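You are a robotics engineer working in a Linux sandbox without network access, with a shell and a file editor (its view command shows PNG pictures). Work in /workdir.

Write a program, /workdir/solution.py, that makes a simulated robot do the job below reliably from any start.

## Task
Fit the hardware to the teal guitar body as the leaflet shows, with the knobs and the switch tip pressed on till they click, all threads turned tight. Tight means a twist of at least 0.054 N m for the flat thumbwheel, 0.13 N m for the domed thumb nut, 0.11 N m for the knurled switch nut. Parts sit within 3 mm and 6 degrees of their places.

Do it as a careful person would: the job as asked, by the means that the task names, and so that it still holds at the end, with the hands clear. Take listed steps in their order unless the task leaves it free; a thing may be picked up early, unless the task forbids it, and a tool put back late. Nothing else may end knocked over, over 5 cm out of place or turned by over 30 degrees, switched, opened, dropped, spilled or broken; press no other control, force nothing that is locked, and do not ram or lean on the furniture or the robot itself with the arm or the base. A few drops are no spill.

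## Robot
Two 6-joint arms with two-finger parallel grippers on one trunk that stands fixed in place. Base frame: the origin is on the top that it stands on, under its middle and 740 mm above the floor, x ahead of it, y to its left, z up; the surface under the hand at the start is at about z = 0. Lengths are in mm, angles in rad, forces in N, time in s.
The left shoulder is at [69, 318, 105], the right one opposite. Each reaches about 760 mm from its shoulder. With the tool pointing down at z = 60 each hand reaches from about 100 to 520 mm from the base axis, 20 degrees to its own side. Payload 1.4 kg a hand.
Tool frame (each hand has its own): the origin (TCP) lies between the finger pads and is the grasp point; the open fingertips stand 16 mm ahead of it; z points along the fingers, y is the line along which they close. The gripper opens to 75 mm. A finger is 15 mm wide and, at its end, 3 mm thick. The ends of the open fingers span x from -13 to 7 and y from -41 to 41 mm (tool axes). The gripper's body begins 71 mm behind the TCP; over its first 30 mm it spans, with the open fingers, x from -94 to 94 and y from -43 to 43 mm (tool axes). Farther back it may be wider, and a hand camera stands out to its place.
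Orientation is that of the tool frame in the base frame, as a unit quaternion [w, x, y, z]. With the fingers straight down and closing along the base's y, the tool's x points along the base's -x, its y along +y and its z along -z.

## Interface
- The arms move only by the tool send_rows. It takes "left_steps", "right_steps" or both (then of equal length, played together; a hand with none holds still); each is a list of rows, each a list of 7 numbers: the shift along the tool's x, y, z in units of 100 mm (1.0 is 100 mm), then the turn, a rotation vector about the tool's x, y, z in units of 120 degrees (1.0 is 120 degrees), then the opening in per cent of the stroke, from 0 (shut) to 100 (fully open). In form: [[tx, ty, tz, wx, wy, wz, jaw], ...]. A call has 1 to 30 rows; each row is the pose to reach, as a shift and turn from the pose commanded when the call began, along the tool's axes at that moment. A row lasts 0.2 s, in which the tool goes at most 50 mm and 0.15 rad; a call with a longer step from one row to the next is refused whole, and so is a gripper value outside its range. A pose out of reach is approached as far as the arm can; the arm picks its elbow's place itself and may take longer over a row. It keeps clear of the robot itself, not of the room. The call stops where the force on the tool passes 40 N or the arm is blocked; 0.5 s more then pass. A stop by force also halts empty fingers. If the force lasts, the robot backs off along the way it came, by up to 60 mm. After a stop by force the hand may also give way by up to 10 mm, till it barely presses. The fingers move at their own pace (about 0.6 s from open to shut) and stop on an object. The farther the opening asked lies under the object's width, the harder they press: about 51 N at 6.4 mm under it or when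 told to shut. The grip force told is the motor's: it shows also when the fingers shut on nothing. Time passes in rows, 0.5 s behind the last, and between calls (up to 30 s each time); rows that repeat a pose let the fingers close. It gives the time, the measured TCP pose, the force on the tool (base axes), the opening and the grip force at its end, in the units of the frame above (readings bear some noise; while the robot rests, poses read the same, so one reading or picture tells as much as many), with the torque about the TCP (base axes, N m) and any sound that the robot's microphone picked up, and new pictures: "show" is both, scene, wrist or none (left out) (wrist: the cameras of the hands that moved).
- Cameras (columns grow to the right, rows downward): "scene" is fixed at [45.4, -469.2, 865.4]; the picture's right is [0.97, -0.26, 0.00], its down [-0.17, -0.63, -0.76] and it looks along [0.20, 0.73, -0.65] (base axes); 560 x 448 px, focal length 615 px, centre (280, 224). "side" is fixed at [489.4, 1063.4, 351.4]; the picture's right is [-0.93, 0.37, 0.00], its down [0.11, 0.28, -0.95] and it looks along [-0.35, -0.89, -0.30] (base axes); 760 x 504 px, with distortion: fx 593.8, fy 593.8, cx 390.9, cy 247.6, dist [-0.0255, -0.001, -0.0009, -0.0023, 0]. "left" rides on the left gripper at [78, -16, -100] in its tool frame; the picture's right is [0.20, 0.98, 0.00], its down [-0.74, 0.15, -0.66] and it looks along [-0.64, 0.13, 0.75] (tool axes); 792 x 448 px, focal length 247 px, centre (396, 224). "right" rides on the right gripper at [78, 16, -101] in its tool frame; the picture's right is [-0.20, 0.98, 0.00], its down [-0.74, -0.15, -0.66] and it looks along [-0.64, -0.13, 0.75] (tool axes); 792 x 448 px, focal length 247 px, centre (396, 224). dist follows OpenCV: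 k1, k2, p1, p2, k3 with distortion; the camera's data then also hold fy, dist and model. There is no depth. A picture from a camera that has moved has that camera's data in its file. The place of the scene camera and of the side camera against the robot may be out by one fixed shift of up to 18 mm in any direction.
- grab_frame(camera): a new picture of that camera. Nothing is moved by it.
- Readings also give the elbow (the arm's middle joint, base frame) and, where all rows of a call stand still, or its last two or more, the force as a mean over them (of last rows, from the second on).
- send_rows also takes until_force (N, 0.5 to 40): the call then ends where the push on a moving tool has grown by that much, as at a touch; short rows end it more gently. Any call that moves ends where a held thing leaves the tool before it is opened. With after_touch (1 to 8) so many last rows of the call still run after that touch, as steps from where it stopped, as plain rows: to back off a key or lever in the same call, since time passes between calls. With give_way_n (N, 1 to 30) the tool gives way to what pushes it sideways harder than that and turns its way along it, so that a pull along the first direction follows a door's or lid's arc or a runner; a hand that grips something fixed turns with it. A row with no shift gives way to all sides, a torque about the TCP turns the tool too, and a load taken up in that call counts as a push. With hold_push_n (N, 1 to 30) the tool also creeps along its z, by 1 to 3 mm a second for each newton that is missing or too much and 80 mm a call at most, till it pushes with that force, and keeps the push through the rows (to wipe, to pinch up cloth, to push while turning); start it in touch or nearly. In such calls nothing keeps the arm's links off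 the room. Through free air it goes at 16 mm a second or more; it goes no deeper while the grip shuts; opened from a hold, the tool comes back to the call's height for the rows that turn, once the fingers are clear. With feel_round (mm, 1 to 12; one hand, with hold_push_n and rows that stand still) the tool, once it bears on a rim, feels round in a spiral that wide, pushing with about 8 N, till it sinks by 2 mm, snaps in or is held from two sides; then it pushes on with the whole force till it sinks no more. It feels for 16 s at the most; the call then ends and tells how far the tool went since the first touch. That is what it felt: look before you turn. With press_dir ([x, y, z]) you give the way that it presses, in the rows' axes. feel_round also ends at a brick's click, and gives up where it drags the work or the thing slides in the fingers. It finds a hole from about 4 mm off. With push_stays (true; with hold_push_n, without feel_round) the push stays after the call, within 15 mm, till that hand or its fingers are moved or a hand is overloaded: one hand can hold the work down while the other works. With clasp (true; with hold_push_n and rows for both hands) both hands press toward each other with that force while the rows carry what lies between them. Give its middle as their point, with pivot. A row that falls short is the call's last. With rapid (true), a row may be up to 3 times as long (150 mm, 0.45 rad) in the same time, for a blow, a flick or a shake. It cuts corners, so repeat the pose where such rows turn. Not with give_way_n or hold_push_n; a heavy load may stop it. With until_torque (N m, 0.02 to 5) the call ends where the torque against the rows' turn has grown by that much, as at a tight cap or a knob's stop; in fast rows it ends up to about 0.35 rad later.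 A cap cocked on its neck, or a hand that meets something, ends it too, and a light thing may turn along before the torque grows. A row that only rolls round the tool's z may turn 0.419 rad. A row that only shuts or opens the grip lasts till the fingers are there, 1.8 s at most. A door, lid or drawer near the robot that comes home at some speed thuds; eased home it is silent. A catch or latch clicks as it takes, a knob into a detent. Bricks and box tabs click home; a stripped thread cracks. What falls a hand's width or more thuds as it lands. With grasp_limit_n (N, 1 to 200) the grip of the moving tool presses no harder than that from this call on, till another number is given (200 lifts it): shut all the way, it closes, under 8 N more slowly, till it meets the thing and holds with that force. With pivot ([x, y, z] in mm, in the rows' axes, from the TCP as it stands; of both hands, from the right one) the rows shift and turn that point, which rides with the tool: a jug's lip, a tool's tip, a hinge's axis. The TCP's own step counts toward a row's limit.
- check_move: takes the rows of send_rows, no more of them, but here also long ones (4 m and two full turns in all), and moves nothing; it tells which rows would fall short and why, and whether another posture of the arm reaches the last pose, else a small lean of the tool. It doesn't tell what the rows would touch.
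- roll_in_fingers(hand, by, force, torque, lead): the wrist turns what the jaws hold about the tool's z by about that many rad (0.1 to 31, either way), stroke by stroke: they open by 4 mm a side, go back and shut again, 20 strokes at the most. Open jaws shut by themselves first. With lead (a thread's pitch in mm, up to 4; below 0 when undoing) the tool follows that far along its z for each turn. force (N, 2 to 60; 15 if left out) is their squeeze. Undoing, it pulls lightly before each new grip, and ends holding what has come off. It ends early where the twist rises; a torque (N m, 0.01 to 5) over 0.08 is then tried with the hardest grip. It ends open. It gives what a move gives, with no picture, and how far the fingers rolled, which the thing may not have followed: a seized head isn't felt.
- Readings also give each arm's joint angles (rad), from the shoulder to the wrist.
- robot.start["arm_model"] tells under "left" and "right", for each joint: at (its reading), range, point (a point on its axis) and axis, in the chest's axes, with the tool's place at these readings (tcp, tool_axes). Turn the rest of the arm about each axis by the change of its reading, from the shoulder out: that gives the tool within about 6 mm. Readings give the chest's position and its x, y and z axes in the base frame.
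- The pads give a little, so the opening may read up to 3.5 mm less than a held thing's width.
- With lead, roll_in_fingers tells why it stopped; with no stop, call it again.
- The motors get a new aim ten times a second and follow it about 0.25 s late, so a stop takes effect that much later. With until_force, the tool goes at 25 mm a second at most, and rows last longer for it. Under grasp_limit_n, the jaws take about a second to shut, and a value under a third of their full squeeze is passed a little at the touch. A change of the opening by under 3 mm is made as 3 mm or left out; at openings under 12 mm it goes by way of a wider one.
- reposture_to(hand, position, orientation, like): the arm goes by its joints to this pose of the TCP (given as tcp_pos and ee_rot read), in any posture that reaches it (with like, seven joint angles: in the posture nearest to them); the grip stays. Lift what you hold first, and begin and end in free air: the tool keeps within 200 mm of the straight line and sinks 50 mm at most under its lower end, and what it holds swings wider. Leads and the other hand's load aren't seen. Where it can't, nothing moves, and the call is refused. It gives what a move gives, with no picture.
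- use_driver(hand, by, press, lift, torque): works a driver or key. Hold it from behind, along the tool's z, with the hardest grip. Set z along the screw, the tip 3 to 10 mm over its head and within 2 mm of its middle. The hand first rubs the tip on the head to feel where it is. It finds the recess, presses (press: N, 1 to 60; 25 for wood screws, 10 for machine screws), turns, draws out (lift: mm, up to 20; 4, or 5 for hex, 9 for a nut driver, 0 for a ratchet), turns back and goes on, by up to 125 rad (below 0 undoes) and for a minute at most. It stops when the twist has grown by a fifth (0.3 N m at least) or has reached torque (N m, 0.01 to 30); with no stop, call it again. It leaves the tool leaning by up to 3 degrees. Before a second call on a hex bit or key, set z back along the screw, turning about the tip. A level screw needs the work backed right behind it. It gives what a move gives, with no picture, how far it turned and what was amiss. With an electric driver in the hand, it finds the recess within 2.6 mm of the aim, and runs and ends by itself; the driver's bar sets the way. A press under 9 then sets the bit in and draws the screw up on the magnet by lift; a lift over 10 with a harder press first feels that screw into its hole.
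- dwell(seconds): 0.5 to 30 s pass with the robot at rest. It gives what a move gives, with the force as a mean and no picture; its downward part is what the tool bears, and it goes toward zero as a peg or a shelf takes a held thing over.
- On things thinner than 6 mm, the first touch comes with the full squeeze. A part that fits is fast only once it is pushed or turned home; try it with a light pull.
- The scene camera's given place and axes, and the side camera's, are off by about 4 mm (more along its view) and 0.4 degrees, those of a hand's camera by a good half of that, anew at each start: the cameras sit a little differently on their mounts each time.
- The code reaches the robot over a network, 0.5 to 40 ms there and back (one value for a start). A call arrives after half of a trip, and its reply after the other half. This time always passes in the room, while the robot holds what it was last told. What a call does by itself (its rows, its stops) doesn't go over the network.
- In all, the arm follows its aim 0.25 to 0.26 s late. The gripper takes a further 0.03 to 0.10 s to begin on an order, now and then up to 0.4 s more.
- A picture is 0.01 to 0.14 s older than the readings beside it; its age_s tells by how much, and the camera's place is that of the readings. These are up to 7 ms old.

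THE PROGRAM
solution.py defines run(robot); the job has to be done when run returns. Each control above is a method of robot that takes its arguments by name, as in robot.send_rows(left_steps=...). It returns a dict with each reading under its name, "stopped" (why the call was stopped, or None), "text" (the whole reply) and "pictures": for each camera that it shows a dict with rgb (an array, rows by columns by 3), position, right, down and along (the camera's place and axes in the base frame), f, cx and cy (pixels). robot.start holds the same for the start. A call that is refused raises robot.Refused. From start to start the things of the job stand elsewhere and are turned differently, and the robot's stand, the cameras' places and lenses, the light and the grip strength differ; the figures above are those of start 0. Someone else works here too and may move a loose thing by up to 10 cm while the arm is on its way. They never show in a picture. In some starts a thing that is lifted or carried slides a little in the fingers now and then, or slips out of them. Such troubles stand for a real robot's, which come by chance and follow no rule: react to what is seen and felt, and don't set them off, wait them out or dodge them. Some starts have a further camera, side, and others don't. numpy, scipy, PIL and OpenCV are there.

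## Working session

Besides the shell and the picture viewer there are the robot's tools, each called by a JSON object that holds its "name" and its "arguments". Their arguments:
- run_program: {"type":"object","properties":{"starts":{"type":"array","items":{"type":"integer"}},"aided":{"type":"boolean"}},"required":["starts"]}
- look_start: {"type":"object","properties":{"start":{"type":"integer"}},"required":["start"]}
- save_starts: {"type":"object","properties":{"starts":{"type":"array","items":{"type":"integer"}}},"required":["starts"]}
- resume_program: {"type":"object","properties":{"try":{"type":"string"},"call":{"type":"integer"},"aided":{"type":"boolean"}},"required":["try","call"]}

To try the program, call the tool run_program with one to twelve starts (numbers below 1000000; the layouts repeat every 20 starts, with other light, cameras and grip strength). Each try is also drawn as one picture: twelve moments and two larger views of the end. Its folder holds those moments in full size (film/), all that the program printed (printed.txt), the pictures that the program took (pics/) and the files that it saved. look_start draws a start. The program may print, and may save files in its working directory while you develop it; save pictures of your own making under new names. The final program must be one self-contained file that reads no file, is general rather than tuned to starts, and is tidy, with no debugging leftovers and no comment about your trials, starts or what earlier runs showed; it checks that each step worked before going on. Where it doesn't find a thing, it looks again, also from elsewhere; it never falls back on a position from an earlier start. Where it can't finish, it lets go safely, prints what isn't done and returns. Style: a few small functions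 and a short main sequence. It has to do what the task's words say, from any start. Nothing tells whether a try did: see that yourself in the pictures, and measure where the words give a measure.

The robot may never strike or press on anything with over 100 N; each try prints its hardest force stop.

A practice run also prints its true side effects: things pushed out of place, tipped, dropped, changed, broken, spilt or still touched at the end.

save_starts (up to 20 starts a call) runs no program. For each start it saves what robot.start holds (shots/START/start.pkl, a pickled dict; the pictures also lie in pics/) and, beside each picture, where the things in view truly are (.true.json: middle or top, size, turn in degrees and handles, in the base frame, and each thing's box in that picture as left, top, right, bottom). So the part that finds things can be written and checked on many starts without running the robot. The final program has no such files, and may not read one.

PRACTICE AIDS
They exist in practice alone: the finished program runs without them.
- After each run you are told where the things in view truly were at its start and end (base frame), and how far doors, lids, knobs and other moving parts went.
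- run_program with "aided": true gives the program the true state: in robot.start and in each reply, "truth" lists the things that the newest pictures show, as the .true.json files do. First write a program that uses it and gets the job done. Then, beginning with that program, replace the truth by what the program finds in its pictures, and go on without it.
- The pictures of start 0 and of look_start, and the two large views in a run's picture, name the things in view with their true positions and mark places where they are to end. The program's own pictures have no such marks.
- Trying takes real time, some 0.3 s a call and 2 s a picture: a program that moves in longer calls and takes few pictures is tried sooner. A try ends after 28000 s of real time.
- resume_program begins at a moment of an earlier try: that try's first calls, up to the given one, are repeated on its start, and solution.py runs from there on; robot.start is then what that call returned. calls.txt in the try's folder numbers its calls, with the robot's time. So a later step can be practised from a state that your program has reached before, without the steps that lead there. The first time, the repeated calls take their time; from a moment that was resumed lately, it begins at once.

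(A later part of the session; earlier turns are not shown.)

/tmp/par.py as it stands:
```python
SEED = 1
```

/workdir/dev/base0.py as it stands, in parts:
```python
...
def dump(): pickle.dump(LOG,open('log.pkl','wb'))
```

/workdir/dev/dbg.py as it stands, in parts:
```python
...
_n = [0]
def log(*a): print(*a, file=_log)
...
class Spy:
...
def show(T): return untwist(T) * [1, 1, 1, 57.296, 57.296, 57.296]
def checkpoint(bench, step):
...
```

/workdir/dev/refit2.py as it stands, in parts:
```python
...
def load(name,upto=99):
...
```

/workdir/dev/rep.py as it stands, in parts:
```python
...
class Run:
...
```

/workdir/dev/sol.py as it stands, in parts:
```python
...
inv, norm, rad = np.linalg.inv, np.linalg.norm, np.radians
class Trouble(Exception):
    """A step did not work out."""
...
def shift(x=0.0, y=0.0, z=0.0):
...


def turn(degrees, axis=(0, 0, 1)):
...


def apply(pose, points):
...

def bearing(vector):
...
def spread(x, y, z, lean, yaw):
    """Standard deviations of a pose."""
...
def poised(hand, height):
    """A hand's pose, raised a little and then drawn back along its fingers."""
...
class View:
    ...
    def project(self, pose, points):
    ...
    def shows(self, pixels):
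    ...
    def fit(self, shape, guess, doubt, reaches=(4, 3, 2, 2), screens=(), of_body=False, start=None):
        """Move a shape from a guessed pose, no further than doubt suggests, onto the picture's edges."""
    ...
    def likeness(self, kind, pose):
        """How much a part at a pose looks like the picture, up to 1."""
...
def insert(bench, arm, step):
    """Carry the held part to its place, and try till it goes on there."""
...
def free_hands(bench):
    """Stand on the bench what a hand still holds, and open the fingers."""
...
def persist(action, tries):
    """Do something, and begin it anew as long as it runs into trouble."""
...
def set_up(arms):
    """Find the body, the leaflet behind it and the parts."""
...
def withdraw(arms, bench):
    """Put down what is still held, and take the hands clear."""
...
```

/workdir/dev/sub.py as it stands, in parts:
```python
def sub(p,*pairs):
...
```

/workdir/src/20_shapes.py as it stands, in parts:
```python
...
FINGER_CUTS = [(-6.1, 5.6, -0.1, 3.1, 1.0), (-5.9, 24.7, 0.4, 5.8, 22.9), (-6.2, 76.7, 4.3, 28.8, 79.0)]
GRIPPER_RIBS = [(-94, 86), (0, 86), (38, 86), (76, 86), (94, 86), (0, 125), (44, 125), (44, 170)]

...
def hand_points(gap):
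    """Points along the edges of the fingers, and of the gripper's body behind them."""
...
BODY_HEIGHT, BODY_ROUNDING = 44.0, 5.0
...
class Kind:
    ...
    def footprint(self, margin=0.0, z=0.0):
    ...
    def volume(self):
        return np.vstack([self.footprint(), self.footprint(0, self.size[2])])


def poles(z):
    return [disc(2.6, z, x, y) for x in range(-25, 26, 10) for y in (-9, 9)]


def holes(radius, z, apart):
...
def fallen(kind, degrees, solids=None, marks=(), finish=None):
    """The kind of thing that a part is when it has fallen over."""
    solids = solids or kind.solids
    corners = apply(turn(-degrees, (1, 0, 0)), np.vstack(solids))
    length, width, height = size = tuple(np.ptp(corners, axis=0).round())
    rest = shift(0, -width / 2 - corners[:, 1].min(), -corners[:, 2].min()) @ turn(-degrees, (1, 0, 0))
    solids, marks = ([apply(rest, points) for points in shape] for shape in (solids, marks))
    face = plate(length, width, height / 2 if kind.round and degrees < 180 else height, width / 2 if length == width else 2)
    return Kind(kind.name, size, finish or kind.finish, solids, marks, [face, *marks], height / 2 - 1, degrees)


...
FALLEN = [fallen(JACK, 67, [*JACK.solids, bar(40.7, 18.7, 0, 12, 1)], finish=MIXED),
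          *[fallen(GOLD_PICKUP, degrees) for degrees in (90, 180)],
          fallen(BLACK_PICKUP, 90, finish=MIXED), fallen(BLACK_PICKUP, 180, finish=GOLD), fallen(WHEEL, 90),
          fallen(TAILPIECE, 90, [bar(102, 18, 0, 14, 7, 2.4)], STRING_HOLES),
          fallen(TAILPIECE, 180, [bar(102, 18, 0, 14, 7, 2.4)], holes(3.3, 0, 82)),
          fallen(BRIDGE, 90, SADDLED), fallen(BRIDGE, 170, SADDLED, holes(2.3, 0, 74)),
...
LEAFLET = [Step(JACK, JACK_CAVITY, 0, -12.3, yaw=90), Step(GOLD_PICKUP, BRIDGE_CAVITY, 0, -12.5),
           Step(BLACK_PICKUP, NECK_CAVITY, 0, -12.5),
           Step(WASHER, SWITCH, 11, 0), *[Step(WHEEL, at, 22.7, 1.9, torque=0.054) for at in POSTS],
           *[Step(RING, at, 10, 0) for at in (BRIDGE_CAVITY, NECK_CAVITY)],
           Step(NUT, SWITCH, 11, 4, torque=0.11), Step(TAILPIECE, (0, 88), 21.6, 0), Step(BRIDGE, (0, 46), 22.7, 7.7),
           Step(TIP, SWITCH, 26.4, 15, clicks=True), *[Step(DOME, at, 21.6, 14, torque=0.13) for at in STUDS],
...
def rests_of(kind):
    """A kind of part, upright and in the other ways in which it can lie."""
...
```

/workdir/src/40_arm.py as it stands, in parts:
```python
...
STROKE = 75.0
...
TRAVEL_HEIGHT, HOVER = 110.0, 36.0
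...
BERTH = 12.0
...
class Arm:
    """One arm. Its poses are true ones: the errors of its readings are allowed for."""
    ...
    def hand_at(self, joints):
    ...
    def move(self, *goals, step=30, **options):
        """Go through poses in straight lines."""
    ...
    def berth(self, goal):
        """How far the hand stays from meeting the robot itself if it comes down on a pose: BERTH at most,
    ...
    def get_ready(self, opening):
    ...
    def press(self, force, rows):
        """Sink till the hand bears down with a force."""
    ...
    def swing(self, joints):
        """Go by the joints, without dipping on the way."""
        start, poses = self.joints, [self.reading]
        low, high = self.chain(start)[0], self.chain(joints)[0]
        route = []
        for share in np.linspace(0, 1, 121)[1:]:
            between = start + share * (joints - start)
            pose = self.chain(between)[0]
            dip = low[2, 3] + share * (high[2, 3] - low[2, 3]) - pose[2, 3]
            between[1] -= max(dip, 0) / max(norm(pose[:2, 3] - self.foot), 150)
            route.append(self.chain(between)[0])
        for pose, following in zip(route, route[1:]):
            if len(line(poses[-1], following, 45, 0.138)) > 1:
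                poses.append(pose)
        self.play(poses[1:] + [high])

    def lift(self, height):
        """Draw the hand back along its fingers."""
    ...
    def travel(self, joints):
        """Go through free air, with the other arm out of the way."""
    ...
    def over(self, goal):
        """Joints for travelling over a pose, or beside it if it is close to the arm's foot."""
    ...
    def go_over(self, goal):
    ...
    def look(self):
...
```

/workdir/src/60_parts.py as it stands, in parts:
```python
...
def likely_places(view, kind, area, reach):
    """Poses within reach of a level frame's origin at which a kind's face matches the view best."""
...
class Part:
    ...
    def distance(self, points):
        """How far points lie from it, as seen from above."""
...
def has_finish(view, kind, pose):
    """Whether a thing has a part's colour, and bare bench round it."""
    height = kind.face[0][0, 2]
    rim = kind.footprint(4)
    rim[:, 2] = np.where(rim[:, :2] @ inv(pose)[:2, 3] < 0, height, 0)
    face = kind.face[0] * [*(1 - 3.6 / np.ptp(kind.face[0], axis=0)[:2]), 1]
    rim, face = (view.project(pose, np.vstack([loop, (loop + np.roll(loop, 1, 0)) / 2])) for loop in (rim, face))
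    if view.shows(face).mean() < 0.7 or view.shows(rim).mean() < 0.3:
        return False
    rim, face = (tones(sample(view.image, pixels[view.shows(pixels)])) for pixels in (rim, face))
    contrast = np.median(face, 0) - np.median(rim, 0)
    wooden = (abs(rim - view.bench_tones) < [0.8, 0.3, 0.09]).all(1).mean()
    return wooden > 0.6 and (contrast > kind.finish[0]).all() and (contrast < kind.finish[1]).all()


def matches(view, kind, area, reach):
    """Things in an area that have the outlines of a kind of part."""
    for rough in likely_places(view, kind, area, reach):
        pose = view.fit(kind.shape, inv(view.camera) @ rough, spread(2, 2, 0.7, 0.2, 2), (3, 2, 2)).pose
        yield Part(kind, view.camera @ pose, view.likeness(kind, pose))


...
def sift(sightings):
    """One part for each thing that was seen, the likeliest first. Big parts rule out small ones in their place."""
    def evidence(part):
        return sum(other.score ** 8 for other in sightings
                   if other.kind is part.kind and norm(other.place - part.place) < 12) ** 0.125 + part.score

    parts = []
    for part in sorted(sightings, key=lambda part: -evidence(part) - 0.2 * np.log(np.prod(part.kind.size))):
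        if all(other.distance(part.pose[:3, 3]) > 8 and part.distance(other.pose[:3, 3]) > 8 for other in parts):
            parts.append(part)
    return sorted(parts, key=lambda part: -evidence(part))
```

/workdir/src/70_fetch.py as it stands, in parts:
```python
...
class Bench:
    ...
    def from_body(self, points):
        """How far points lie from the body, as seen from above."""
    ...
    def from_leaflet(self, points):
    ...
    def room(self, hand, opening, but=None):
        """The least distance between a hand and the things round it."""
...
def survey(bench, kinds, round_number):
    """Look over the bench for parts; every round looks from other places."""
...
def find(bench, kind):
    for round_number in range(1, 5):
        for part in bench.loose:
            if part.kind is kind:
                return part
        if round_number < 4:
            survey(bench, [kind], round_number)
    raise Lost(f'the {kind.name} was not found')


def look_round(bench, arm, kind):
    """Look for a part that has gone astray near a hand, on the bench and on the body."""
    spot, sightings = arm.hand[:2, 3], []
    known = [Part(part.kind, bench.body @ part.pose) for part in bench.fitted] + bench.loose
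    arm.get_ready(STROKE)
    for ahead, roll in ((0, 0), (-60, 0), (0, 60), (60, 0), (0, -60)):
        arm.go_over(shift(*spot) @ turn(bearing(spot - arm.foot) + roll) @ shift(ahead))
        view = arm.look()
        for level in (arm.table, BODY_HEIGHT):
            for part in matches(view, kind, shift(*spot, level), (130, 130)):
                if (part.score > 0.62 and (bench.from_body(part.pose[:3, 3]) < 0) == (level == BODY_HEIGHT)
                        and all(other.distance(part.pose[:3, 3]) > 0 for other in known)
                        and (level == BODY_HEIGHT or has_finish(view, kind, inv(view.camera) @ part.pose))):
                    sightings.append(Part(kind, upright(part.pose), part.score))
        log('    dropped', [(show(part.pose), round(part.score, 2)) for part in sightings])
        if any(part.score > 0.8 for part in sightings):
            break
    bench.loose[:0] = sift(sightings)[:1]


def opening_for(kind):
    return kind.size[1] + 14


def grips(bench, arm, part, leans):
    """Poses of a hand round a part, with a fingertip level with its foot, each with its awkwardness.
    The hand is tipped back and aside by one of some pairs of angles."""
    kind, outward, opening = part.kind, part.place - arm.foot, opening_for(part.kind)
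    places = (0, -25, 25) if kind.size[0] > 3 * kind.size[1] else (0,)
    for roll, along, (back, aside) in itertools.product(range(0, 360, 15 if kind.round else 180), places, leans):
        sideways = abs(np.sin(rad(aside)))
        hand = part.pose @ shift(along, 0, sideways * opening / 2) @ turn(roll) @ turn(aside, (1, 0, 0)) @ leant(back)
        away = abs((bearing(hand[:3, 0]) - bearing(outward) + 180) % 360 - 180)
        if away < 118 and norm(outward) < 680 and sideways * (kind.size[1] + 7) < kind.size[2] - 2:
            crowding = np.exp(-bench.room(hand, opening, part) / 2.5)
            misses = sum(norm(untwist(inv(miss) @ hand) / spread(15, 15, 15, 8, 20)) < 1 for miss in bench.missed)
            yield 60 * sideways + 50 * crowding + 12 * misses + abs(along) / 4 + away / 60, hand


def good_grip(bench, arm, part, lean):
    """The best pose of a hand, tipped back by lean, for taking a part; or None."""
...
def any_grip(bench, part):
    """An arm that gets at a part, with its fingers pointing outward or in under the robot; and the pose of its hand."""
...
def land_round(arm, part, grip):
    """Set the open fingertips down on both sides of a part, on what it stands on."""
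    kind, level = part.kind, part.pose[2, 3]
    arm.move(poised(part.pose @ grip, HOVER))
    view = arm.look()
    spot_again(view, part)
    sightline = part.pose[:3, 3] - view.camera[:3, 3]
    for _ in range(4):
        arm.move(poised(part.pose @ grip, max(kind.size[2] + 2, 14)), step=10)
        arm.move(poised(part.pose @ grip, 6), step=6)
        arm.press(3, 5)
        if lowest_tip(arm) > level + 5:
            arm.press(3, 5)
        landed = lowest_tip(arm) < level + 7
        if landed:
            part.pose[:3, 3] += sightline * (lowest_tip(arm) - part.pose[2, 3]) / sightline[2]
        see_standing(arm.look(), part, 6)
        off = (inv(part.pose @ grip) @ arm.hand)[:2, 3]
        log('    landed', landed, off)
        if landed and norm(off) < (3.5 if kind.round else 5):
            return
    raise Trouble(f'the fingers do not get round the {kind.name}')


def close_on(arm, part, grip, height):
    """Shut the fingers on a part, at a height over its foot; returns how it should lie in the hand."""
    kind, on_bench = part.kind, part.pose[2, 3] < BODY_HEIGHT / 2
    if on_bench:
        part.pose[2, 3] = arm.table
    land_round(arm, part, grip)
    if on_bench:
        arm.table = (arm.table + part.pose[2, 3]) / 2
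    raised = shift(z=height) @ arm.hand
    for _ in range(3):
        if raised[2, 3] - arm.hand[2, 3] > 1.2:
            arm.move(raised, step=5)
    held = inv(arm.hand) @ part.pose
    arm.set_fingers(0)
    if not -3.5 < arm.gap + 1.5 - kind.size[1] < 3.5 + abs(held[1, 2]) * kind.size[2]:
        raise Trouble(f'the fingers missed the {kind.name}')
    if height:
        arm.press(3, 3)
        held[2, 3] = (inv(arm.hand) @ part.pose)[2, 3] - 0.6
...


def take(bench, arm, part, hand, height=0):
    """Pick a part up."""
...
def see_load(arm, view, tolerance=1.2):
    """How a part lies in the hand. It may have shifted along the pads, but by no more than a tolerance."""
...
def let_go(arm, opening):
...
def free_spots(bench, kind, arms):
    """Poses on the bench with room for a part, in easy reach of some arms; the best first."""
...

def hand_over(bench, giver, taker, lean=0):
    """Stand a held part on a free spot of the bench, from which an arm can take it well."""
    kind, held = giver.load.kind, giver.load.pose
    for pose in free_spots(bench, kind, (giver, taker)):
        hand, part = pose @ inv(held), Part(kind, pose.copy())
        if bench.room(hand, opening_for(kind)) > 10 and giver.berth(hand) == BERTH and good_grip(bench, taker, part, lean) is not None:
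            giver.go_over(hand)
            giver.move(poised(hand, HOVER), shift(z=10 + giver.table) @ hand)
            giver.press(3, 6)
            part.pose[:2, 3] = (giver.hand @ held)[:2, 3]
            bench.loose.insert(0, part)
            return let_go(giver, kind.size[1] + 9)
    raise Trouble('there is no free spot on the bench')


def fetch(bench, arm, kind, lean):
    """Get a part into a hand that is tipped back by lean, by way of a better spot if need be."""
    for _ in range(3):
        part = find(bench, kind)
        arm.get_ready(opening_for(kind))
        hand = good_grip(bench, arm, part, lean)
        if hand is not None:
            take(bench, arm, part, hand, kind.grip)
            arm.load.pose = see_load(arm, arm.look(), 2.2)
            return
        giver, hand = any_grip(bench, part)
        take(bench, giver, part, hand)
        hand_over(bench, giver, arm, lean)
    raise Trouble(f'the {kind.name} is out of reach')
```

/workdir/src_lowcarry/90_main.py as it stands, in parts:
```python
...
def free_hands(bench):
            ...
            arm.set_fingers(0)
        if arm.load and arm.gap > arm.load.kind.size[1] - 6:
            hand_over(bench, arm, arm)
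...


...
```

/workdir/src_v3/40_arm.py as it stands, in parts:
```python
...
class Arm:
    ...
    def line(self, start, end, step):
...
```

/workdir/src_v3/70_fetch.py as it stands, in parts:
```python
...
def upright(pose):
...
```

```bash
cd /workdir/dev; cat sub.py; cat > /tmp/ed.py <<'EOF'
from sub import sub
sub('20_shapes.py',
("size = tuple(np.ptp(corners, axis=0).round())","size = tuple(np.ceil(np.ptp(corners, axis=0) - 0.1))"),
("""        return np.vstack([self.footprint(), self.footprint(0, self.size[2])])
""","""        return np.vstack([self.footprint(), self.footprint(0, self.size[2])])

    def on_edge(self):
        \"\"\"Its pose when it is tilted about a lower edge so far that it topples.\"\"\"
        angle = min(bearing(self.size[:0:-1]) + 16, 66)
        return turn(angle, (1, 0, 0)) @ shift(y=self.size[1] / 2)
"""))
sub('40_arm.py',
("if len(line(poses[-1], following, 45, 0.138)) > 1:","if len(line(poses[-1], following, 24 if self.load else 45, 0.138)) > 1:"))
sub('60_parts.py',
("""    height = kind.face[0][0, 2]
    rim = kind.footprint(4)
""","""    height = kind.size[2] if kind.tipped else kind.face[0][0, 2]
    rim = kind.footprint(4)
"""),
("""def matches(view, kind, area, reach):
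    \"\"\"Things in an area that have the outlines of a kind of part.\"\"\"
    for rough in likely_places(view, kind, area, reach):
        pose = view.fit(kind.shape, inv(view.camera) @ rough, spread(2, 2, 0.7, 0.2, 2), (3, 2, 2)).pose
        yield Part(kind, view.camera @ pose, view.likeness(kind, pose))
""","""def match(view, kind, rough):
    \"\"\"The part that fits a view best, near a rough pose.\"\"\"
    pose = view.fit(kind.shape, inv(view.camera) @ rough, spread(2, 2, 0.7, 0.2, 2), (3, 2, 2)).pose
    return Part(kind, view.camera @ pose, view.likeness(kind, pose))


def matches(view, kind, area, reach):
    \"\"\"Things in an area that have the outlines of a kind of part.\"\"\"
    return [match(view, kind, rough) for rough in likely_places(view, kind, area, reach)]


def seen_in_all(views, part):
    \"\"\"A part, scored by all the views that show its place.\"\"\"
    scores = [match(view, part.kind, part.pose).score for view in views
              if view.shows(view.project(inv(view.camera) @ part.pose, part.kind.volume())).mean() > 0.8]
    return Part(part.kind, upright(part.pose), sum(scores) / max(len(scores), 1.5))
"""),
("""    \"\"\"One part for each thing that was seen, the likeliest first. Big parts rule out small ones in their place.\"\"\"
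    def evidence(part):
        return sum(other.score ** 8 for other in sightings
                   if other.kind is part.kind and norm(other.place - part.place) < 12) ** 0.125 + part.score
""","""    \"\"\"One part for each thing that was seen, the likeliest first. Big parts rule out small ones in their place,
    and upright ones have the benefit of the doubt.\"\"\"
    def evidence(part):
        alike = [other.score for other in sightings if other.kind is part.kind and norm(other.place - part.place) < 12]
        return norm(alike, 8) + part.score - (0.2 if part.kind.tipped else 0)
"""))
sub('70_fetch.py',
("""            if part.kind is kind:
                return part
        if round_number < 4:
            survey(bench, [kind], round_number)
""","""            if part.kind in rests_of(kind):
                return part
        if round_number < 4:
            survey(bench, rests_of(kind), round_number)
"""),
(open('../src/70_fetch.py').read().split('def look_round')[1].split('def opening_for')[0],
'''(bench, arm, kind):
    """Look for a part that has gone astray near a hand, on the bench and on the body, and see how it lies."""
    spot, views, sightings = arm.hand[:2, 3], [], []
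    known = [Part(part.kind, bench.body @ part.pose) for part in bench.fitted] + bench.loose
    arm.get_ready(STROKE)
    for ahead, roll in ((0, 0), (-20, 80), (60, 0), (-20, -80), (-60, 0)):
        with contextlib.suppress(Trouble):
            joints = arm.over(shift(*spot) @ turn(bearing(spot - arm.foot) + roll) @ shift(ahead))
            if bench.from_leaflet(apply(arm.hand_at(joints), hand_points(STROKE))).min() > 15:
                arm.travel(joints)
                views.append(arm.look())
    for view, rest, level in itertools.product(views, rests_of(kind), (arm.table, BODY_HEIGHT)):
        sightings += [seen_in_all(views, part) for part in matches(view, rest, shift(*spot, level), (130, 130))
                      if part.score > 0.6 and (bench.from_body(part.pose[:3, 3]) < 0) == (level == BODY_HEIGHT)
                      and all(other.distance(part.pose[:3, 3]) > 0 for other in known)
                      and (level == BODY_HEIGHT or has_finish(view, rest, inv(view.camera) @ part.pose))]
    log('    dropped', [(part.kind.tipped, *part.pose[:3, 3].round().tolist(), round(float(part.score), 2)) for part in sorted(sightings, key=lambda part: -part.score)[:12]])
    bench.loose[:0] = sift([part for part in sightings if part.score > 0.5])[:1]


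'''),
("abs(along) / 4","abs(along) / 2"),
("""    arm.move(poised(part.pose @ grip, HOVER))
    view = arm.look()
""","""    arm.move(*[poised(part.pose @ grip, max(HOVER, kind.size[2] + 10))] * 3, step=20)
    view = arm.look()
"""),
("""        arm.move(poised(part.pose @ grip, max(kind.size[2] + 2, 14)), step=10)
        arm.move(poised(part.pose @ grip, 6), step=6)
""","""        for height, step in ((kind.size[2] + 12, 10), (max(kind.size[2] + 2, 12), 8), (6, 6)):
            arm.move(poised(part.pose @ grip, height), step=step)
"""),
("""            return
    raise Trouble(f'the fingers do not get round""","""            return
        arm.lift(kind.size[2] + 14)
    raise Trouble(f'the fingers do not get round"""),
("""    if not -3.5 < arm.gap + 1.5 - kind.size[1] < 3.5 + abs(held[1, 2]) * kind.size[2]:
""","""    least = 3 if kind.tipped else kind.size[1] - 3.7
    if not least < arm.gap < kind.size[1] + 2 + abs(held[1, 2]) * kind.size[2]:
"""),
(open('../src/70_fetch.py').read().split('def hand_over')[1],
'''(bench, giver, taker, lean=0):
    """Stand a held part on a free spot of the bench, from which an arm can take it well.
    One that had fallen over is stood on an edge, so that it drops on to its next side."""
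    kind, held = giver.load.kind, giver.load.pose
    stances = [kind.on_edge(), shift()] if kind.tipped else [shift()]
    for stance, pose in itertools.product(stances, free_spots(bench, kind, (giver, taker))):
        hand, part = pose @ stance @ inv(held), Part(kind, pose.copy())
        if bench.room(hand, opening_for(kind)) > 10 and giver.berth(hand) == BERTH and good_grip(bench, taker, part, lean) is not None:
            giver.go_over(hand)
            giver.move(poised(hand, HOVER), shift(z=10 + giver.table) @ hand)
            giver.press(3, 6)
            part.pose[:2, 3] = (giver.hand @ held)[:2, 3]
            log('    set down', show(giver.hand @ held))
            let_go(giver, kind.size[1] + 9)
            return look_round(bench, giver, kind) if kind.tipped else bench.loose.insert(0, part)
    raise Trouble('there is no free spot on the bench')


def fetch(bench, arm, kind, lean):
    """Get a part into a hand that is tipped back by lean, by way of a better spot if need be."""
    for _ in range(4):
        part = find(bench, kind)
        arm.get_ready(opening_for(kind))
        hand = None if part.kind.tipped else good_grip(bench, arm, part, lean)
        if hand is not None:
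            take(bench, arm, part, hand, kind.grip)
            arm.load.pose = see_load(arm, arm.look(), 2.2)
            return
        giver, hand = any_grip(bench, part)
        take(bench, giver, part, hand, part.kind.grip if part.kind.tipped else 0)
        hand_over(bench, giver, arm, lean)
    raise Trouble(f'the {kind.name} is out of reach')
'''))
sub('90_main.py',("arm.gap > arm.load.kind.size[1] - 6:","arm.gap > 2:"))
EOF
python3 /tmp/ed.py 2>&1 || (cp /tmp/ed.py ed_tmp.py; python3 ed_tmp.py; rm ed_tmp.py); python3 build.py dbg.py e_mech.py; cat e_mech.py; python3 - <<'EOF'
from rep import *
R=Run('038_start133');a=R.arms['left']
print(apply(inv(a.flange),a.pivots));print(a.limits)
for k in FALLEN: print(k.name,k.tipped,[float(x) for x in k.size],k.round,k.grip,show(k.on_edge()))
EOF
grep -h "gap=" ../runs/03[78]*/log.txt | awk '{for(i=1;i<=NF;i++) if($i ~ /^gap=/) print substr($i,5)}' | sort -n | uniq -c | awk '{printf "%s:%s ", $2,$1}' | head -c 3000
```

```text
def sub(p,*pairs):
    p='/workdir/src/'+p if '/' not in p else p
    s=open(p).read()
    for a,b in pairs:
        assert s.count(a)==1,(p,a,s.count(a))
        s=s.replace(a,b)
    open(p,'w').write(s)
Traceback (most recent call last):
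  File "/tmp/ed.py", line 1, in <module>
    from sub import sub
ModuleNotFoundError: No module named 'sub'
_run = run
def run(robot):
    try: _run(Spy(robot))
    except Exception: log(traceback.format_exc()); print('CRASH')
[[ -98.09 -237.19  -42.18]
 [ -88.18 -220.05   -1.17]
 [ -88.58 -214.48  262.84]
 [  43.21    0.49  255.3 ]
 [  64.6    33.69  181.21]
 [  43.96    0.09  146.  ]]
[[-2.58  3.02]
 [-1.54  2.06]
 [ 0.03  3.05]
 [-1.54  1.54]
 [ 0.03  3.11]
 [-2.06  2.06]]
jack plate 67 [55.0, 23.0, 27.0] False 12.5 [ 0.    6.36  9.58 56.43  0.    0.  ]
gold pickup 90 [70.0, 25.0, 38.0] False 18.0 [ 0.    8.14  9.48 49.34  0.    0.  ]
gold pickup 180 [70.0, 38.0, 25.0] False 11.5 [ 0.    7.73 17.36 66.    0.    0.  ]
black pickup 90 [70.0, 26.0, 38.0] False 18.0 [ 0.    8.29 10.01 50.38  0.    0.  ]
black pickup 180 [70.0, 38.0, 26.0] False 12.0 [ 0.    7.73 17.36 66.    0.    0.  ]
thumbwheel 90 [22.0, 6.0, 21.0] False 9.5 [ 0.    2.55  1.59 31.95  0.    0.  ]
tailpiece 90 [102.0, 14.0, 18.0] False 8.0 [ 0.    4.13  5.65 53.88  0.    0.  ]
tailpiece 180 [102.0, 18.0, 14.0] False 6.0 [ 0.    3.66  8.22 66.    0.    0.  ]
bridge 90 [90.0, 13.0, 14.0] False 6.0 [ 0.    3.36  5.56 58.88  0.    0.  ]
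bridge 170 [90.0, 16.0, 15.0] False 6.5 [ 0.    3.65  7.12 62.85  0.    0.  ]
switch tip 90 [11.0, 16.0, 11.0] False 4.5 [ 0.    3.25  7.31 66.    0.    0.  ]
domed nut 90 [18.0, 13.0, 18.0] False 8.0 [ 0.    4.02  5.11 51.84  0.    0.  ]
orange knob 90 [24.0, 15.0, 24.0] False 11.0 [ 0.    5.02  5.57 48.01  0.    0.  ]
black knob 90 [24.0, 15.0, 24.0] False 11.0 [ 0.    5.02  5.57 48.01  0.    0.  ]
switch tip 180 [11.0, 11.0, 16.0] True 7.0 [ 0.    3.5   4.24 50.51  0.    0.  ]
domed nut 180 [18.0, 18.0, 13.0] True 5.5 [ 0.    3.66  8.22 66.    0.    0.  ]
orange knob 180 [24.0, 24.0, 15.0] True 6.5 [ 0.    4.88 10.96 66.    0.    0.  ]
black knob 180 [24.0, 24.0, 15.0] True 6.5 [ 0.    4.88 10.96 66.    0.    0.  ]
0.0:31 8.4:15 8.5:19 8.6:54 8.8:42 8.9:17 9.0:42 9.8:1 10.0:5 12.9:30 13.0:60 13.1:12 13.2:12 13.3:42 13.7:8 16.3:71 16.4:81 16.5:69 16.6:234 16.7:43 16.8:273 16.9:2 17.0:24 17.2:88 17.3:59 17.4:27 17.6:1 17.8:1 18.1:24 18.2:27 18.3:87 18.4:41 18.5:55 18.6:42 18.7:165 18.8:11 18.9:28 19.0:1 19.1:93 19.2:87 19.3:62 19.4:46 19.5:79 19.6:101 19.7:148 19.8:10 19.9:115 20.0:4 22.1:13 22.2:89 22.3:91 22.4:47 22.5:13 22.6:207 22.7:103 22.8:48 22.9:71 23.0:122 23.1:12 23.3:4 23.9:10 24.2:14 24.3:8 24.4:12 24.6:10 24.7:8 25.0:6 25.7:51 25.9:75 26.0:30 26.1:37 26.2:48 26.3:17 26.5:16 26.6:16 26.7:11 26.9:3 27.0:5 27.1:22 27.2:12 27.3:77 27.4:92 27.7:3 28.1:10 28.2:1 28.3:20 28.4:3 28.5:98 28.6:112 28.7:11 28.8:89 28.9:140 29.2:51 29.3:5 29.4:81 29.5:29 29.6:62 29.8:10 30.0:21 30.1:5 30.2:49 30.3:42 30.4:155 30.5:23 30.6:22 30.7:70 30.8:81 30.9:5 31.1:10 31.2:6 31.4:36 31.5:22 31.6:183 31.7:89 31.8:44 31.9:13 32.0:58 32.1:28 32.2:107 32.3:92 32.4:324 32.5:16 32.6:82 32.7:15 32.8:21 32.9:26 33.0:2 33.1:40 33.2:9 33.3:42 33.4:43 33.5:26 34.3:2 34.6:20 34.7:34 34.8:34 34.9:6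 35.0:1 35.1:25 35.2:13 35.3:13 35.5:44 36.9:3 37.0:13 37.1:21 37.2:33 37.3:17 37.4:418 37.5:30 37.6:6 37.7:19 37.8:88 37.9:31 38.1:6 38.6:5 39.0:6 40.6:7 40.7:6 41.7:2 41.9:12 42.0:46 42.1:58 42.2:25 42.5:21 42.6:5 42.7:12 42.9:13 43.0:6 43.1:4 43.2:3 43.3:20 43.4:8 46.2:118 46.3:54 46.4:177 46.6:16 46.8:13 47.2:18 47.3:1 47.4:82 47.5:56 47.6:66 47.8:1 48.0:15 48.1:8 48.3:6 51.4:1 51.5:13 51.7:8 51.8:27 51.9:61 52.0:2 52.1:33 52.2:30 52.3:72 52.4:28 52.5:23 57.1:3 57.2:11 57.3:57 57.4:47 57.5:3 61.4:6 61.6:29 61.8:6 61.9:6 62.0:8 62.1:10 62.2:59 62.3:14 62.4:90 62.5:21 74.5:6 74.7:23 74.9:336 75.0:145 75.1:106 
```

```bash
cd /workdir/dev; python3 - <<'EOF'
from sub import sub
sub('20_shapes.py',("(44, 125), (44, 170)]","(44, 125), (44, 170), (44, 230)]"))
EOF
cat > e_topple.py <<'EOF'
# experiment: topple parts on purpose, and see whether they are recognised and righted
import dataclasses
_look_round = look_round
def look_round(bench, arm, kind):
    spot, first = arm.hand[:2, 3], _n[0] + 1
    known = [(p.kind.name, p.pose) for p in bench.loose]
    _look_round(bench, arm, kind)
    got = bench.loose[0] if len(bench.loose) > len(known) else None
    truth = [t for t in _truth[0] or [] if norm(np.array(t['centre'][:2]) - spot) < 130 and all(norm(p[:2, 3] - t['centre'][:2]) > 8 for _, p in known)]
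    pickle.dump(dict(spot=spot, views=(first, _n[0]), kind=kind.name, known=known, truth=truth, table=arm.table, body=bench.body), open(f'lr{first:03d}.pkl', 'wb'))
    log('ROUND', kind.name, 'views', first, _n[0], 'seen', got and (got.kind.tipped, got.pose[:2, 3], round(float(got.score), 2)), 'truth', [(t['name'], t['centre'], t['tilt']) for t in truth])
def run(robot):
    robot = Spy(robot)
    arms = [Arm(robot, 'left'), Arm(robot, 'right')]
    arms[0].partner, arms[1].partner = arms[::-1]
    try:
        bench = persist(lambda: set_up(arms), 2)
        checkpoint(bench, LEAFLET[0])
        for kind in TOPPLE:
            def knock():
                free_hands(bench)
                part = find(bench, kind)
                if not part.kind.tipped:
                    part.kind = dataclasses.replace(kind, grip=kind.size[2] / 2 - 1, tipped=0.001)
                    try:
                        giver, hand = any_grip(bench, part)
                        take(bench, giver, part, hand, part.kind.grip)
                    finally:
                        part.kind = kind
                    hand_over(bench, giver, arms[0])
            def right():
                free_hands(bench)
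                fetch(bench, arms[0], kind, 0)
                log('HELD', [(t['name'], t['centre'], t['tilt']) for t in _truth[0] or [] if t['foot_top_z'][0] > 12 and norm(np.array(t['centre'][:2]) - arms[0].hand[:2, 3]) < 40])
                hand_over(bench, arms[0], arms[0])
            try:
                log('KNOCK', kind.name)
                persist(knock, 3)
                persist(right, 3)
                log('RESULT', kind.name, 'ok')
            except Lost as reason:
                log('RESULT', kind.name, 'LOST', reason)
        withdraw(arms, bench)
    except Exception: log(traceback.format_exc()); print('CRASH')
EOF
echo "TOPPLE = [ORANGE_KNOB, GOLD_PICKUP, TAILPIECE, BRIDGE, DOME, BLACK_KNOB, BLACK_PICKUP, JACK, TIP]" > /tmp/par.py; python3 build.py dbg.py /tmp/par.py e_topple.py
```

```text
(no output)
```

{"name": "run_program", "arguments": {"starts": [100,105], "aided": true}}

```text
start 100: the program ran to its end; ended at 571 s after 564 calls; force stops 0; side effects: none; picture: runs/041_start100/film.png
truly, at the start (base frame, mm): open black pickup middle [230.0, 325.0, 13.0], turned -34.0 degrees; cream pickup ring middle [375.0, 330.0, 4.0], turned 0.0 degrees; covered gold pickup middle [306.0, 317.0, 13.0], turned -7.0 degrees; cream pickup ring middle [455.0, 327.0, 4.0], turned 12.0 degrees; saddle bridge middle [495.0, 496.0, 7.0], turned -2.0 degrees; tailpiece middle [549.0, 496.0, 7.0], turned 5.0 degrees; jack plate middle [441.0, 422.0, 9.0], turned -64.0 degrees; cream switch washer middle [271.0, 415.0, 2.0], turned -67.0 degrees; flat thumbwheel middle [151.0, 505.0, 3.0], turned -61.0 degrees; domed thumb nut middle [251.0, 536.0, 7.0], turned -86.0 degrees; flat thumbwheel middle [210.0, 513.0, 3.0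], turned -62.0 degrees; domed thumb nut middle [176.0, 430.0, 7.0], turned -87.0 degrees; black knob middle [294.0, 551.0, 8.0], turned -86.0 degrees; black knob middle [359.0, 473.0, 8.0], turned -71.0 degrees; orange knob middle [288.0, 484.0, 8.0], turned -87.0 degrees; orange knob middle [140.0, 306.0, 8.0], turned -126.0 degrees
truly, at the end (base frame, mm): open black pickup middle [230.0, 325.0, 13.0], turned -34.0 degrees; cream pickup ring middle [375.0, 330.0, 4.0], turned 0.0 degrees; covered gold pickup middle [130.0, 59.0, 13.0], turned -120.0 degrees; cream pickup ring middle [455.0, 327.0, 4.0], turned 12.0 degrees; saddle bridge middle [256.0, 479.0, 7.0], turned 151.0 degrees; tailpiece middle [309.0, 319.0, 7.0], turned -1.0 degrees; jack plate middle [441.0, 422.0, 9.0], turned -64.0 degrees; cream switch washer middle [271.0, 415.0, 2.0], turned -67.0 degrees; flat thumbwheel middle [151.0, 505.0, 3.0], turned -61.0 degrees; domed thumb nut middle [251.0, 536.0, 7.0], turned -86.0 degrees; flat thumbwheel middle [210.0, 513.0, 3.0], turned -62.0 degrees; domed thumb nut middle [176.0, 430.0, 7.0], turned -87.0 degrees; black knob middle [294.0, 551.0, 8.0], turned -86.0 degrees; black knob middle [359.0, 473.0, 8.0], turned -71.0 degrees; orange knob middle [288.0, 484.0, 8.0], turned -87.0 degrees; orange knob middle [149.0, 121.0, 8.0], turned -14.0 degrees

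start 105: the program ran to its end; ended at 1738 s after 1442 calls; force stops 0; side effects: none; picture: runs/041_start105/film.png
truly, at the start (base frame, mm): open black pickup middle [108.0, 154.0, 13.0], turned 34.0 degrees; cream pickup ring middle [333.0, 285.0, 4.0], turned -3.0 degrees; covered gold pickup middle [187.0, 289.0, 13.0], turned 29.0 degrees; cream pickup ring middle [406.0, 265.0, 4.0], turned 7.0 degrees; saddle bridge middle [438.0, 387.0, 7.0], turned -14.0 degrees; tailpiece middle [526.0, 447.0, 7.0], turned 8.0 degrees; jack plate middle [376.0, 452.0, 9.0], turned -89.0 degrees; cream switch washer middle [282.0, 370.0, 2.0], turned -106.0 degrees; flat thumbwheel middle [144.0, 460.0, 3.0], turned -117.0 degrees; domed thumb nut middle [153.0, 393.0, 7.0], turned -58.0 degrees; flat thumbwheel middle [226.0, 421.0, 3.0], turned -77.0 degrees; domed thumb nut middle [279.0, 303.0, 7.0], turned -102.0 degrees; black knob middle [236.0, 465.0, 8.0], turned -94.0 degrees; black knob middle [294.0, 462.0, 8.0], turned -126.0 degrees; orange knob middle [229.0, 369.0, 8.0], turned -93.0 degrees; orange knob middle [269.0, 241.0, 8.0], turned -95.0 degrees
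truly, at the end (base frame, mm): open black pickup middle [255.0, 372.0, 16.0], turned 87.0 degrees; cream pickup ring middle [333.0, 285.0, 4.0], turned -3.0 degrees; covered gold pickup middle [112.0, 76.0, 13.0], turned 88.0 degrees; cream pickup ring middle [406.0, 265.0, 4.0], turned 7.0 degrees; saddle bridge middle [258.0, 208.0, 7.0], turned -91.0 degrees; tailpiece middle [151.0, -26.0, 7.0], turned 148.0 degrees; jack plate middle [424.0, 406.0, 9.0], turned -62.0 degrees; cream switch washer middle [282.0, 369.0, 2.0], turned -106.0 degrees; flat thumbwheel middle [144.0, 460.0, 3.0], turned -117.0 degrees; domed thumb nut middle [325.0, 407.0, 7.0], turned -41.0 degrees; flat thumbwheel middle [226.0, 421.0, 3.0], turned -77.0 degrees; domed thumb nut middle [279.0, 303.0, 7.0], turned -102.0 degrees; black knob middle [236.0, 465.0, 8.0], turned -94.0 degrees; black knob middle [285.0, 425.0, 8.0], turned 33.0 degrees; orange knob middle [224.0, -50.0, 8.0], turned 25.0 degrees; orange knob middle [203.0, -49.0, 12.0], turned 88.0 degrees
```

```bash
cd /workdir/runs; for r in 041_start100 041_start105; do echo == $r; grep -E "KNOCK|ROUND|HELD|RESULT|TROUBLE|set down|Trace|Error" $r/log.txt | cut -c1-250; done
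```

```text
== 041_start100
KNOCK orange knob
    set down [ 192.16   31.94   20.95   21.89  -86.05 -125.98]
ROUND orange knob views 33 37 seen (0, array([203.59,  18.86]), 0.92) truth [('orange knob', [203.0, 20.0, 8.0], 0)]
HELD [('orange knob', [202.0, 21.0, 37.0], 1)]
    set down [148.97 120.76   2.62   0.27   0.14 179.62]
RESULT orange knob ok
KNOCK gold pickup
    set down [199.73 -21.01  24.9   52.31 -52.3  -79.64]
ROUND gold pickup views 43 47 seen (90, array([177.08, -17.75]), 0.94) truth [('covered gold pickup', [179.0, -18.0, 19.0], 90)]
    set down [ 136.42   26.56   14.08   16.83  -65.31 -136.69]
ROUND gold pickup views 50 54 seen (180, array([120.89,  48.87]), 0.96) truth [('covered gold pickup', [123.0, 49.0, 13.0], 0)]
    set down [130.44  74.09  21.57  67.71  -0.38   0.53]
ROUND gold pickup views 57 61 seen (90, array([131.66,  50.35]), 0.92) truth [('covered gold pickup', [133.0, 47.0, 19.0], 90)]
    set down [ 135.96   26.76   14.21   17.12  -64.99 -137.1 ]
ROUND gold pickup views 64 68 seen (0, array([122.03,  50.45]), 0.89) truth [('covered gold pickup', [123.0, 50.0, 13.0], 0)]
HELD [('covered gold pickup', [122.0, 51.0, 42.0], 0)]
    set down [129.31  58.15   3.42  -0.14  -0.17 -30.49]
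RESULT gold pickup ok
KNOCK tailpiece
    set down [309.29 318.41   0.68  -0.1    0.04 -90.  ]
ROUND tailpiece views 75 79 seen (0, array([310.43, 318.33]), 0.84) truth [('tailpiece', [310.0, 318.0, 7.0], 0)]
HELD [('tailpiece', [307.0, 318.0, 37.0], 0)]
    set down [310.62 318.85   1.33   0.57  -0.28 -90.13]
RESULT tailpiece ok
KNOCK bridge
    set down [ 253.88  476.77    6.48   37.29  -65.3  -104.36]
TROUBLE a pose is out of reach
TROUBLE a pose is out of reach
TROUBLE a pose is out of reach
RESULT bridge LOST a pose is out of reach
KNOCK domed nut
TROUBLE a pose is out of reach
TROUBLE a pose is out of reach
TROUBLE a pose is out of reach
RESULT domed nut LOST a pose is out of reach
KNOCK black knob
TROUBLE a pose is out of reach
TROUBLE a pose is out of reach
TROUBLE a pose is out of reach
RESULT black knob LOST a pose is out of reach
KNOCK black pickup
TROUBLE a pose is out of reach
TROUBLE a pose is out of reach
TROUBLE a pose is out of reach
RESULT black pickup LOST a pose is out of reach
KNOCK jack plate
TROUBLE a pose is out of reach
TROUBLE a pose is out of reach
TROUBLE a pose is out of reach
RESULT jack plate LOST a pose is out of reach
KNOCK switch tip
TROUBLE a pose is out of reach
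TROUBLE a pose is out of reach
TROUBLE a pose is out of reach
RESULT switch tip LOST a pose is out of reach
TROUBLE a pose is out of reach
TROUBLE a pose is out of reach
TROUBLE a pose is out of reach
== 041_start105
KNOCK orange knob
    set down [215.71 -38.62  16.14  51.74 -52.02 -79.1 ]
TROUBLE the robot is in the way of its left hand
    set down [218.61 -41.04  16.05  52.11 -52.23 -79.39]
TROUBLE the robot is in the way of its left hand
TROUBLE the orange knob is out of reach
ROUND orange knob views 74 78 seen (90, array([204.63, -40.54]), 0.76) truth [('orange knob', [224.0, -50.0, 8.0], 180), ('orange knob', [203.0, -49.0, 12.0], 90)]
TROUBLE the fingers do not get round the orange knob
ROUND orange knob views 84 88 seen (90, array([203.88, -44.87]), 0.79) truth [('orange knob', [224.0, -50.0, 8.0], 180), ('orange knob', [203.0, -49.0, 12.0], 90)]
TROUBLE the fingers do not get round the orange knob
RESULT orange knob LOST the fingers do not get round the orange knob
KNOCK gold pickup
    set down [ 109.8    81.04    5.32    0.3    -0.11 -179.8 ]
ROUND gold pickup views 91 95 seen (0, array([110.41,  79.6 ]), 0.91) truth [('open black pickup', [108.0, 154.0, 13.0], 0), ('covered gold pickup', [113.0, 78.0, 13.0], 0)]
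HELD [('covered gold pickup', [113.0, 79.0, 42.0], 1)]
    set down [110.17  78.64   3.07  -0.29  -0.29  -0.21]
RESULT gold pickup ok
KNOCK tailpiece
    set down [ 150.75  -19.85    4.71    0.02   -0.36 -120.06]
ROUND tailpiece views 101 105 seen (0, array([153.04, -20.58]), 0.8) truth [('tailpiece', [152.0, -25.0, 7.0], 0), ('orange knob', [224.0, -50.0, 8.0], 180)]
HELD [('tailpiece', [152.0, -21.0, 35.0], 1)]
    set down [148.65 -22.36   4.53  -0.69   0.17  60.13]
RESULT tailpiece ok
KNOCK bridge
    set down [250.58 218.81  15.71   0.22  -0.38  -0.43]
ROUND bridge views 111 115 seen (0, array([248.14, 222.86]), 0.91) truth [('cream pickup ring', [333.0, 285.0, 4.0], 0), ('saddle bridge', [255.0, 213.0, 7.0], 0), ('domed thumb nut', [279.0, 303.0, 7.0], 0)]
HELD [('saddle bridge', [253.0, 217.0, 36.0], 0)]
    set down [250.76 216.78   2.09  -0.72   0.57 179.67]
RESULT bridge ok
KNOCK domed nut
    set down [312.51 421.32  -1.    -0.07  -0.63  60.02]
ROUND domed nut views 121 125 seen (0, array([310.86, 422.38]), 0.89) truth [('jack plate', [376.0, 452.0, 9.0], 0), ('cream switch washer', [282.0, 370.0, 2.0], 0), ('domed thumb nut', [325.0, 409.0, 7.0], 0), ('flat thumbwheel', [226.0, 421.0, 3.0]
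HELD [('domed thumb nut', [323.0, 411.0, 33.0], 1)]
    set down [312.09 419.71  -0.72  -0.31  -0.35  60.19]
RESULT domed nut ok
KNOCK black knob
    set down [268.35 440.1    1.63   0.34  -0.06 -60.36]
ROUND black knob views 131 135 seen (0, array([267.37, 439.96]), 0.94) truth [('jack plate', [376.0, 452.0, 9.0], 0), ('cream switch washer', [282.0, 370.0, 2.0], 0), ('flat thumbwheel', [144.0, 460.0, 3.0], 0), ('domed thumb nut', [325.0, 407.0, 7.0
HELD [('black knob', [279.0, 428.0, 36.0], 0)]
    set down [270.76 436.45   1.51   0.26  -0.43 -60.48]
RESULT black knob ok
KNOCK black pickup
    set down [269.27 381.09   4.2    0.34  -0.05  -0.08]
ROUND black pickup views 141 145 seen None truth [('open black pickup', [282.0, 370.0, 17.0], 0), ('cream pickup ring', [333.0, 285.0, 4.0], 0), ('jack plate', [376.0, 452.0, 9.0], 0), ('cream switch washer', [282.0, 370.0, 2.0], 0), ('domed thumb nu
HELD [('open black pickup', [280.0, 368.0, 46.0], 0)]
    set down [ 249.86  382.55    2.82    0.84   -0.04 -180.  ]
RESULT black pickup ok
KNOCK jack plate
    set down [412.34 420.36  -0.34   0.25  -0.06 -60.19]
ROUND jack plate views 168 172 seen (0, array([413.34, 421.08]), 0.9) truth [('jack plate', [425.0, 406.0, 9.0], 0), ('domed thumb nut', [325.0, 407.0, 7.0], 0), ('black knob', [285.0, 425.0, 8.0], 0)]
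HELD [('jack plate', [428.0, 407.0, 35.0], 1)]
    set down [410.94 421.04  -2.79   0.2   -0.39 -59.71]
RESULT jack plate ok
KNOCK switch tip
ROUND switch tip views 198 202 seen (0, array([215.91, 194.51]), 0.84) truth [('saddle bridge', [258.0, 208.0, 7.0], 0), ('domed thumb nut', [279.0, 303.0, 7.0], 0)]
TROUBLE the fingers do not get round the switch tip
    set down [167.15 -92.46   3.73  50.39  -0.42   0.24]
ROUND switch tip views 206 210 seen (90, array([ 167.92, -101.81]), 0.93) truth [('orange knob', [224.0, -50.0, 8.0], 180)]
    set down [ 188.38 -101.11    1.19    0.3    -0.29   -0.1 ]
ROUND switch tip views 213 217 seen (90, array([ 188.9 , -102.95]), 0.92) truth [('orange knob', [224.0, -50.0, 8.0], 180)]
    set down [ 315.18  458.48    6.32   39.59  -67.78 -104.17]
ROUND switch tip views 220 224 seen (90, array([313.71, 454.42]), 0.91) truth [('open black pickup', [255.0, 372.0, 16.0], 5), ('cream switch washer', [282.0, 369.0, 2.0], 0), ('domed thumb nut', [325.0, 407.0, 7.0], 0), ('flat thumbwheel', [226.0, 4
    set down [ 314.1   460.1     6.08   39.72  -68.21 -103.7 ]
ROUND switch tip views 227 231 seen (90, array([316.5 , 465.59]), 0.91) truth [('open black pickup', [255.0, 372.0, 16.0], 5), ('cream switch washer', [282.0, 369.0, 2.0], 0), ('domed thumb nut', [325.0, 407.0, 7.0], 0), ('flat thumbwheel', [226.0, 4
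    set down [ 313.54  457.21    6.26   39.97  -68.77 -103.33]
ROUND switch tip views 234 238 seen (90, array([314.59, 455.85]), 0.92) truth [('open black pickup', [255.0, 372.0, 16.0], 5), ('cream switch washer', [282.0, 369.0, 2.0], 0), ('domed thumb nut', [325.0, 407.0, 7.0], 0), ('flat thumbwheel', [226.0, 4
TROUBLE the switch tip is out of reach
    set down [ 316.75  457.55    5.35   39.8   -68.3  -103.89]
ROUND switch tip views 241 245 seen (90, array([316.76, 458.92]), 0.91) truth [('open black pickup', [255.0, 372.0, 16.0], 5), ('cream switch washer', [282.0, 369.0, 2.0], 0), ('domed thumb nut', [325.0, 407.0, 7.0], 0), ('flat thumbwheel', [226.0, 4
    set down [ 314.72  461.26    5.85   39.68  -68.04 -103.83]
ROUND switch tip views 248 252 seen (90, array([314.46, 461.99]), 0.91) truth [('open black pickup', [255.0, 372.0, 16.0], 5), ('cream switch washer', [282.0, 369.0, 2.0], 0), ('domed thumb nut', [325.0, 407.0, 7.0], 0), ('flat thumbwheel', [226.0, 4
    set down [ 315.83  461.43    6.29   39.86  -68.61 -103.25]
ROUND switch tip views 255 259 seen (90, array([321.16, 466.63]), 0.91) truth [('open black pickup', [255.0, 372.0, 16.0], 5), ('cream switch washer', [282.0, 369.0, 2.0], 0), ('domed thumb nut', [325.0, 407.0, 7.0], 0), ('flat thumbwheel', [226.0, 4
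    set down [ 313.9   456.67    5.71   39.49  -68.82 -103.37]
ROUND switch tip views 262 266 seen (90, array([313.52, 457.67]), 0.92) truth [('open black pickup', [255.0, 372.0, 16.0], 5), ('cream switch washer', [282.0, 369.0, 2.0], 0), ('domed thumb nut', [325.0, 407.0, 7.0], 0), ('flat thumbwheel', [226.0, 4
TROUBLE the switch tip is out of reach
    set down [ 312.2   462.05    6.37   39.44  -68.   -103.71]
ROUND switch tip views 269 273 seen (90, array([310.89, 455.49]), 0.91) truth [('open black pickup', [255.0, 372.0, 16.0], 5), ('cream switch washer', [282.0, 369.0, 2.0], 0), ('domed thumb nut', [325.0, 407.0, 7.0], 0), ('flat thumbwheel', [226.0, 4
    set down [ 314.27  459.3     6.09   39.9   -68.37 -103.09]
ROUND switch tip views 276 280 seen (90, array([316.27, 460.11]), 0.91) truth [('open black pickup', [255.0, 372.0, 16.0], 5), ('cream switch washer', [282.0, 369.0, 2.0], 0), ('domed thumb nut', [325.0, 407.0, 7.0], 0), ('flat thumbwheel', [226.0, 4
    set down [ 313.96  458.15    5.07   39.82  -68.54 -103.22]
ROUND switch tip views 283 287 seen (90, array([315.74, 459.24]), 0.92) truth [('open black pickup', [255.0, 372.0, 16.0], 5), ('cream switch washer', [282.0, 369.0, 2.0], 0), ('domed thumb nut', [325.0, 407.0, 7.0], 0), ('flat thumbwheel', [226.0, 4
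    set down [ 316.69  462.39    5.24   40.19  -68.21 -103.52]
ROUND switch tip views 290 294 seen (90, array([315.85, 463.01]), 0.93) truth [('open black pickup', [255.0, 372.0, 16.0], 5), ('cream switch washer', [282.0, 369.0, 2.0], 0), ('domed thumb nut', [325.0, 407.0, 7.0], 0), ('flat thumbwheel', [226.0, 4
TROUBLE the switch tip is out of reach
RESULT switch tip LOST the switch tip is out of reach
```

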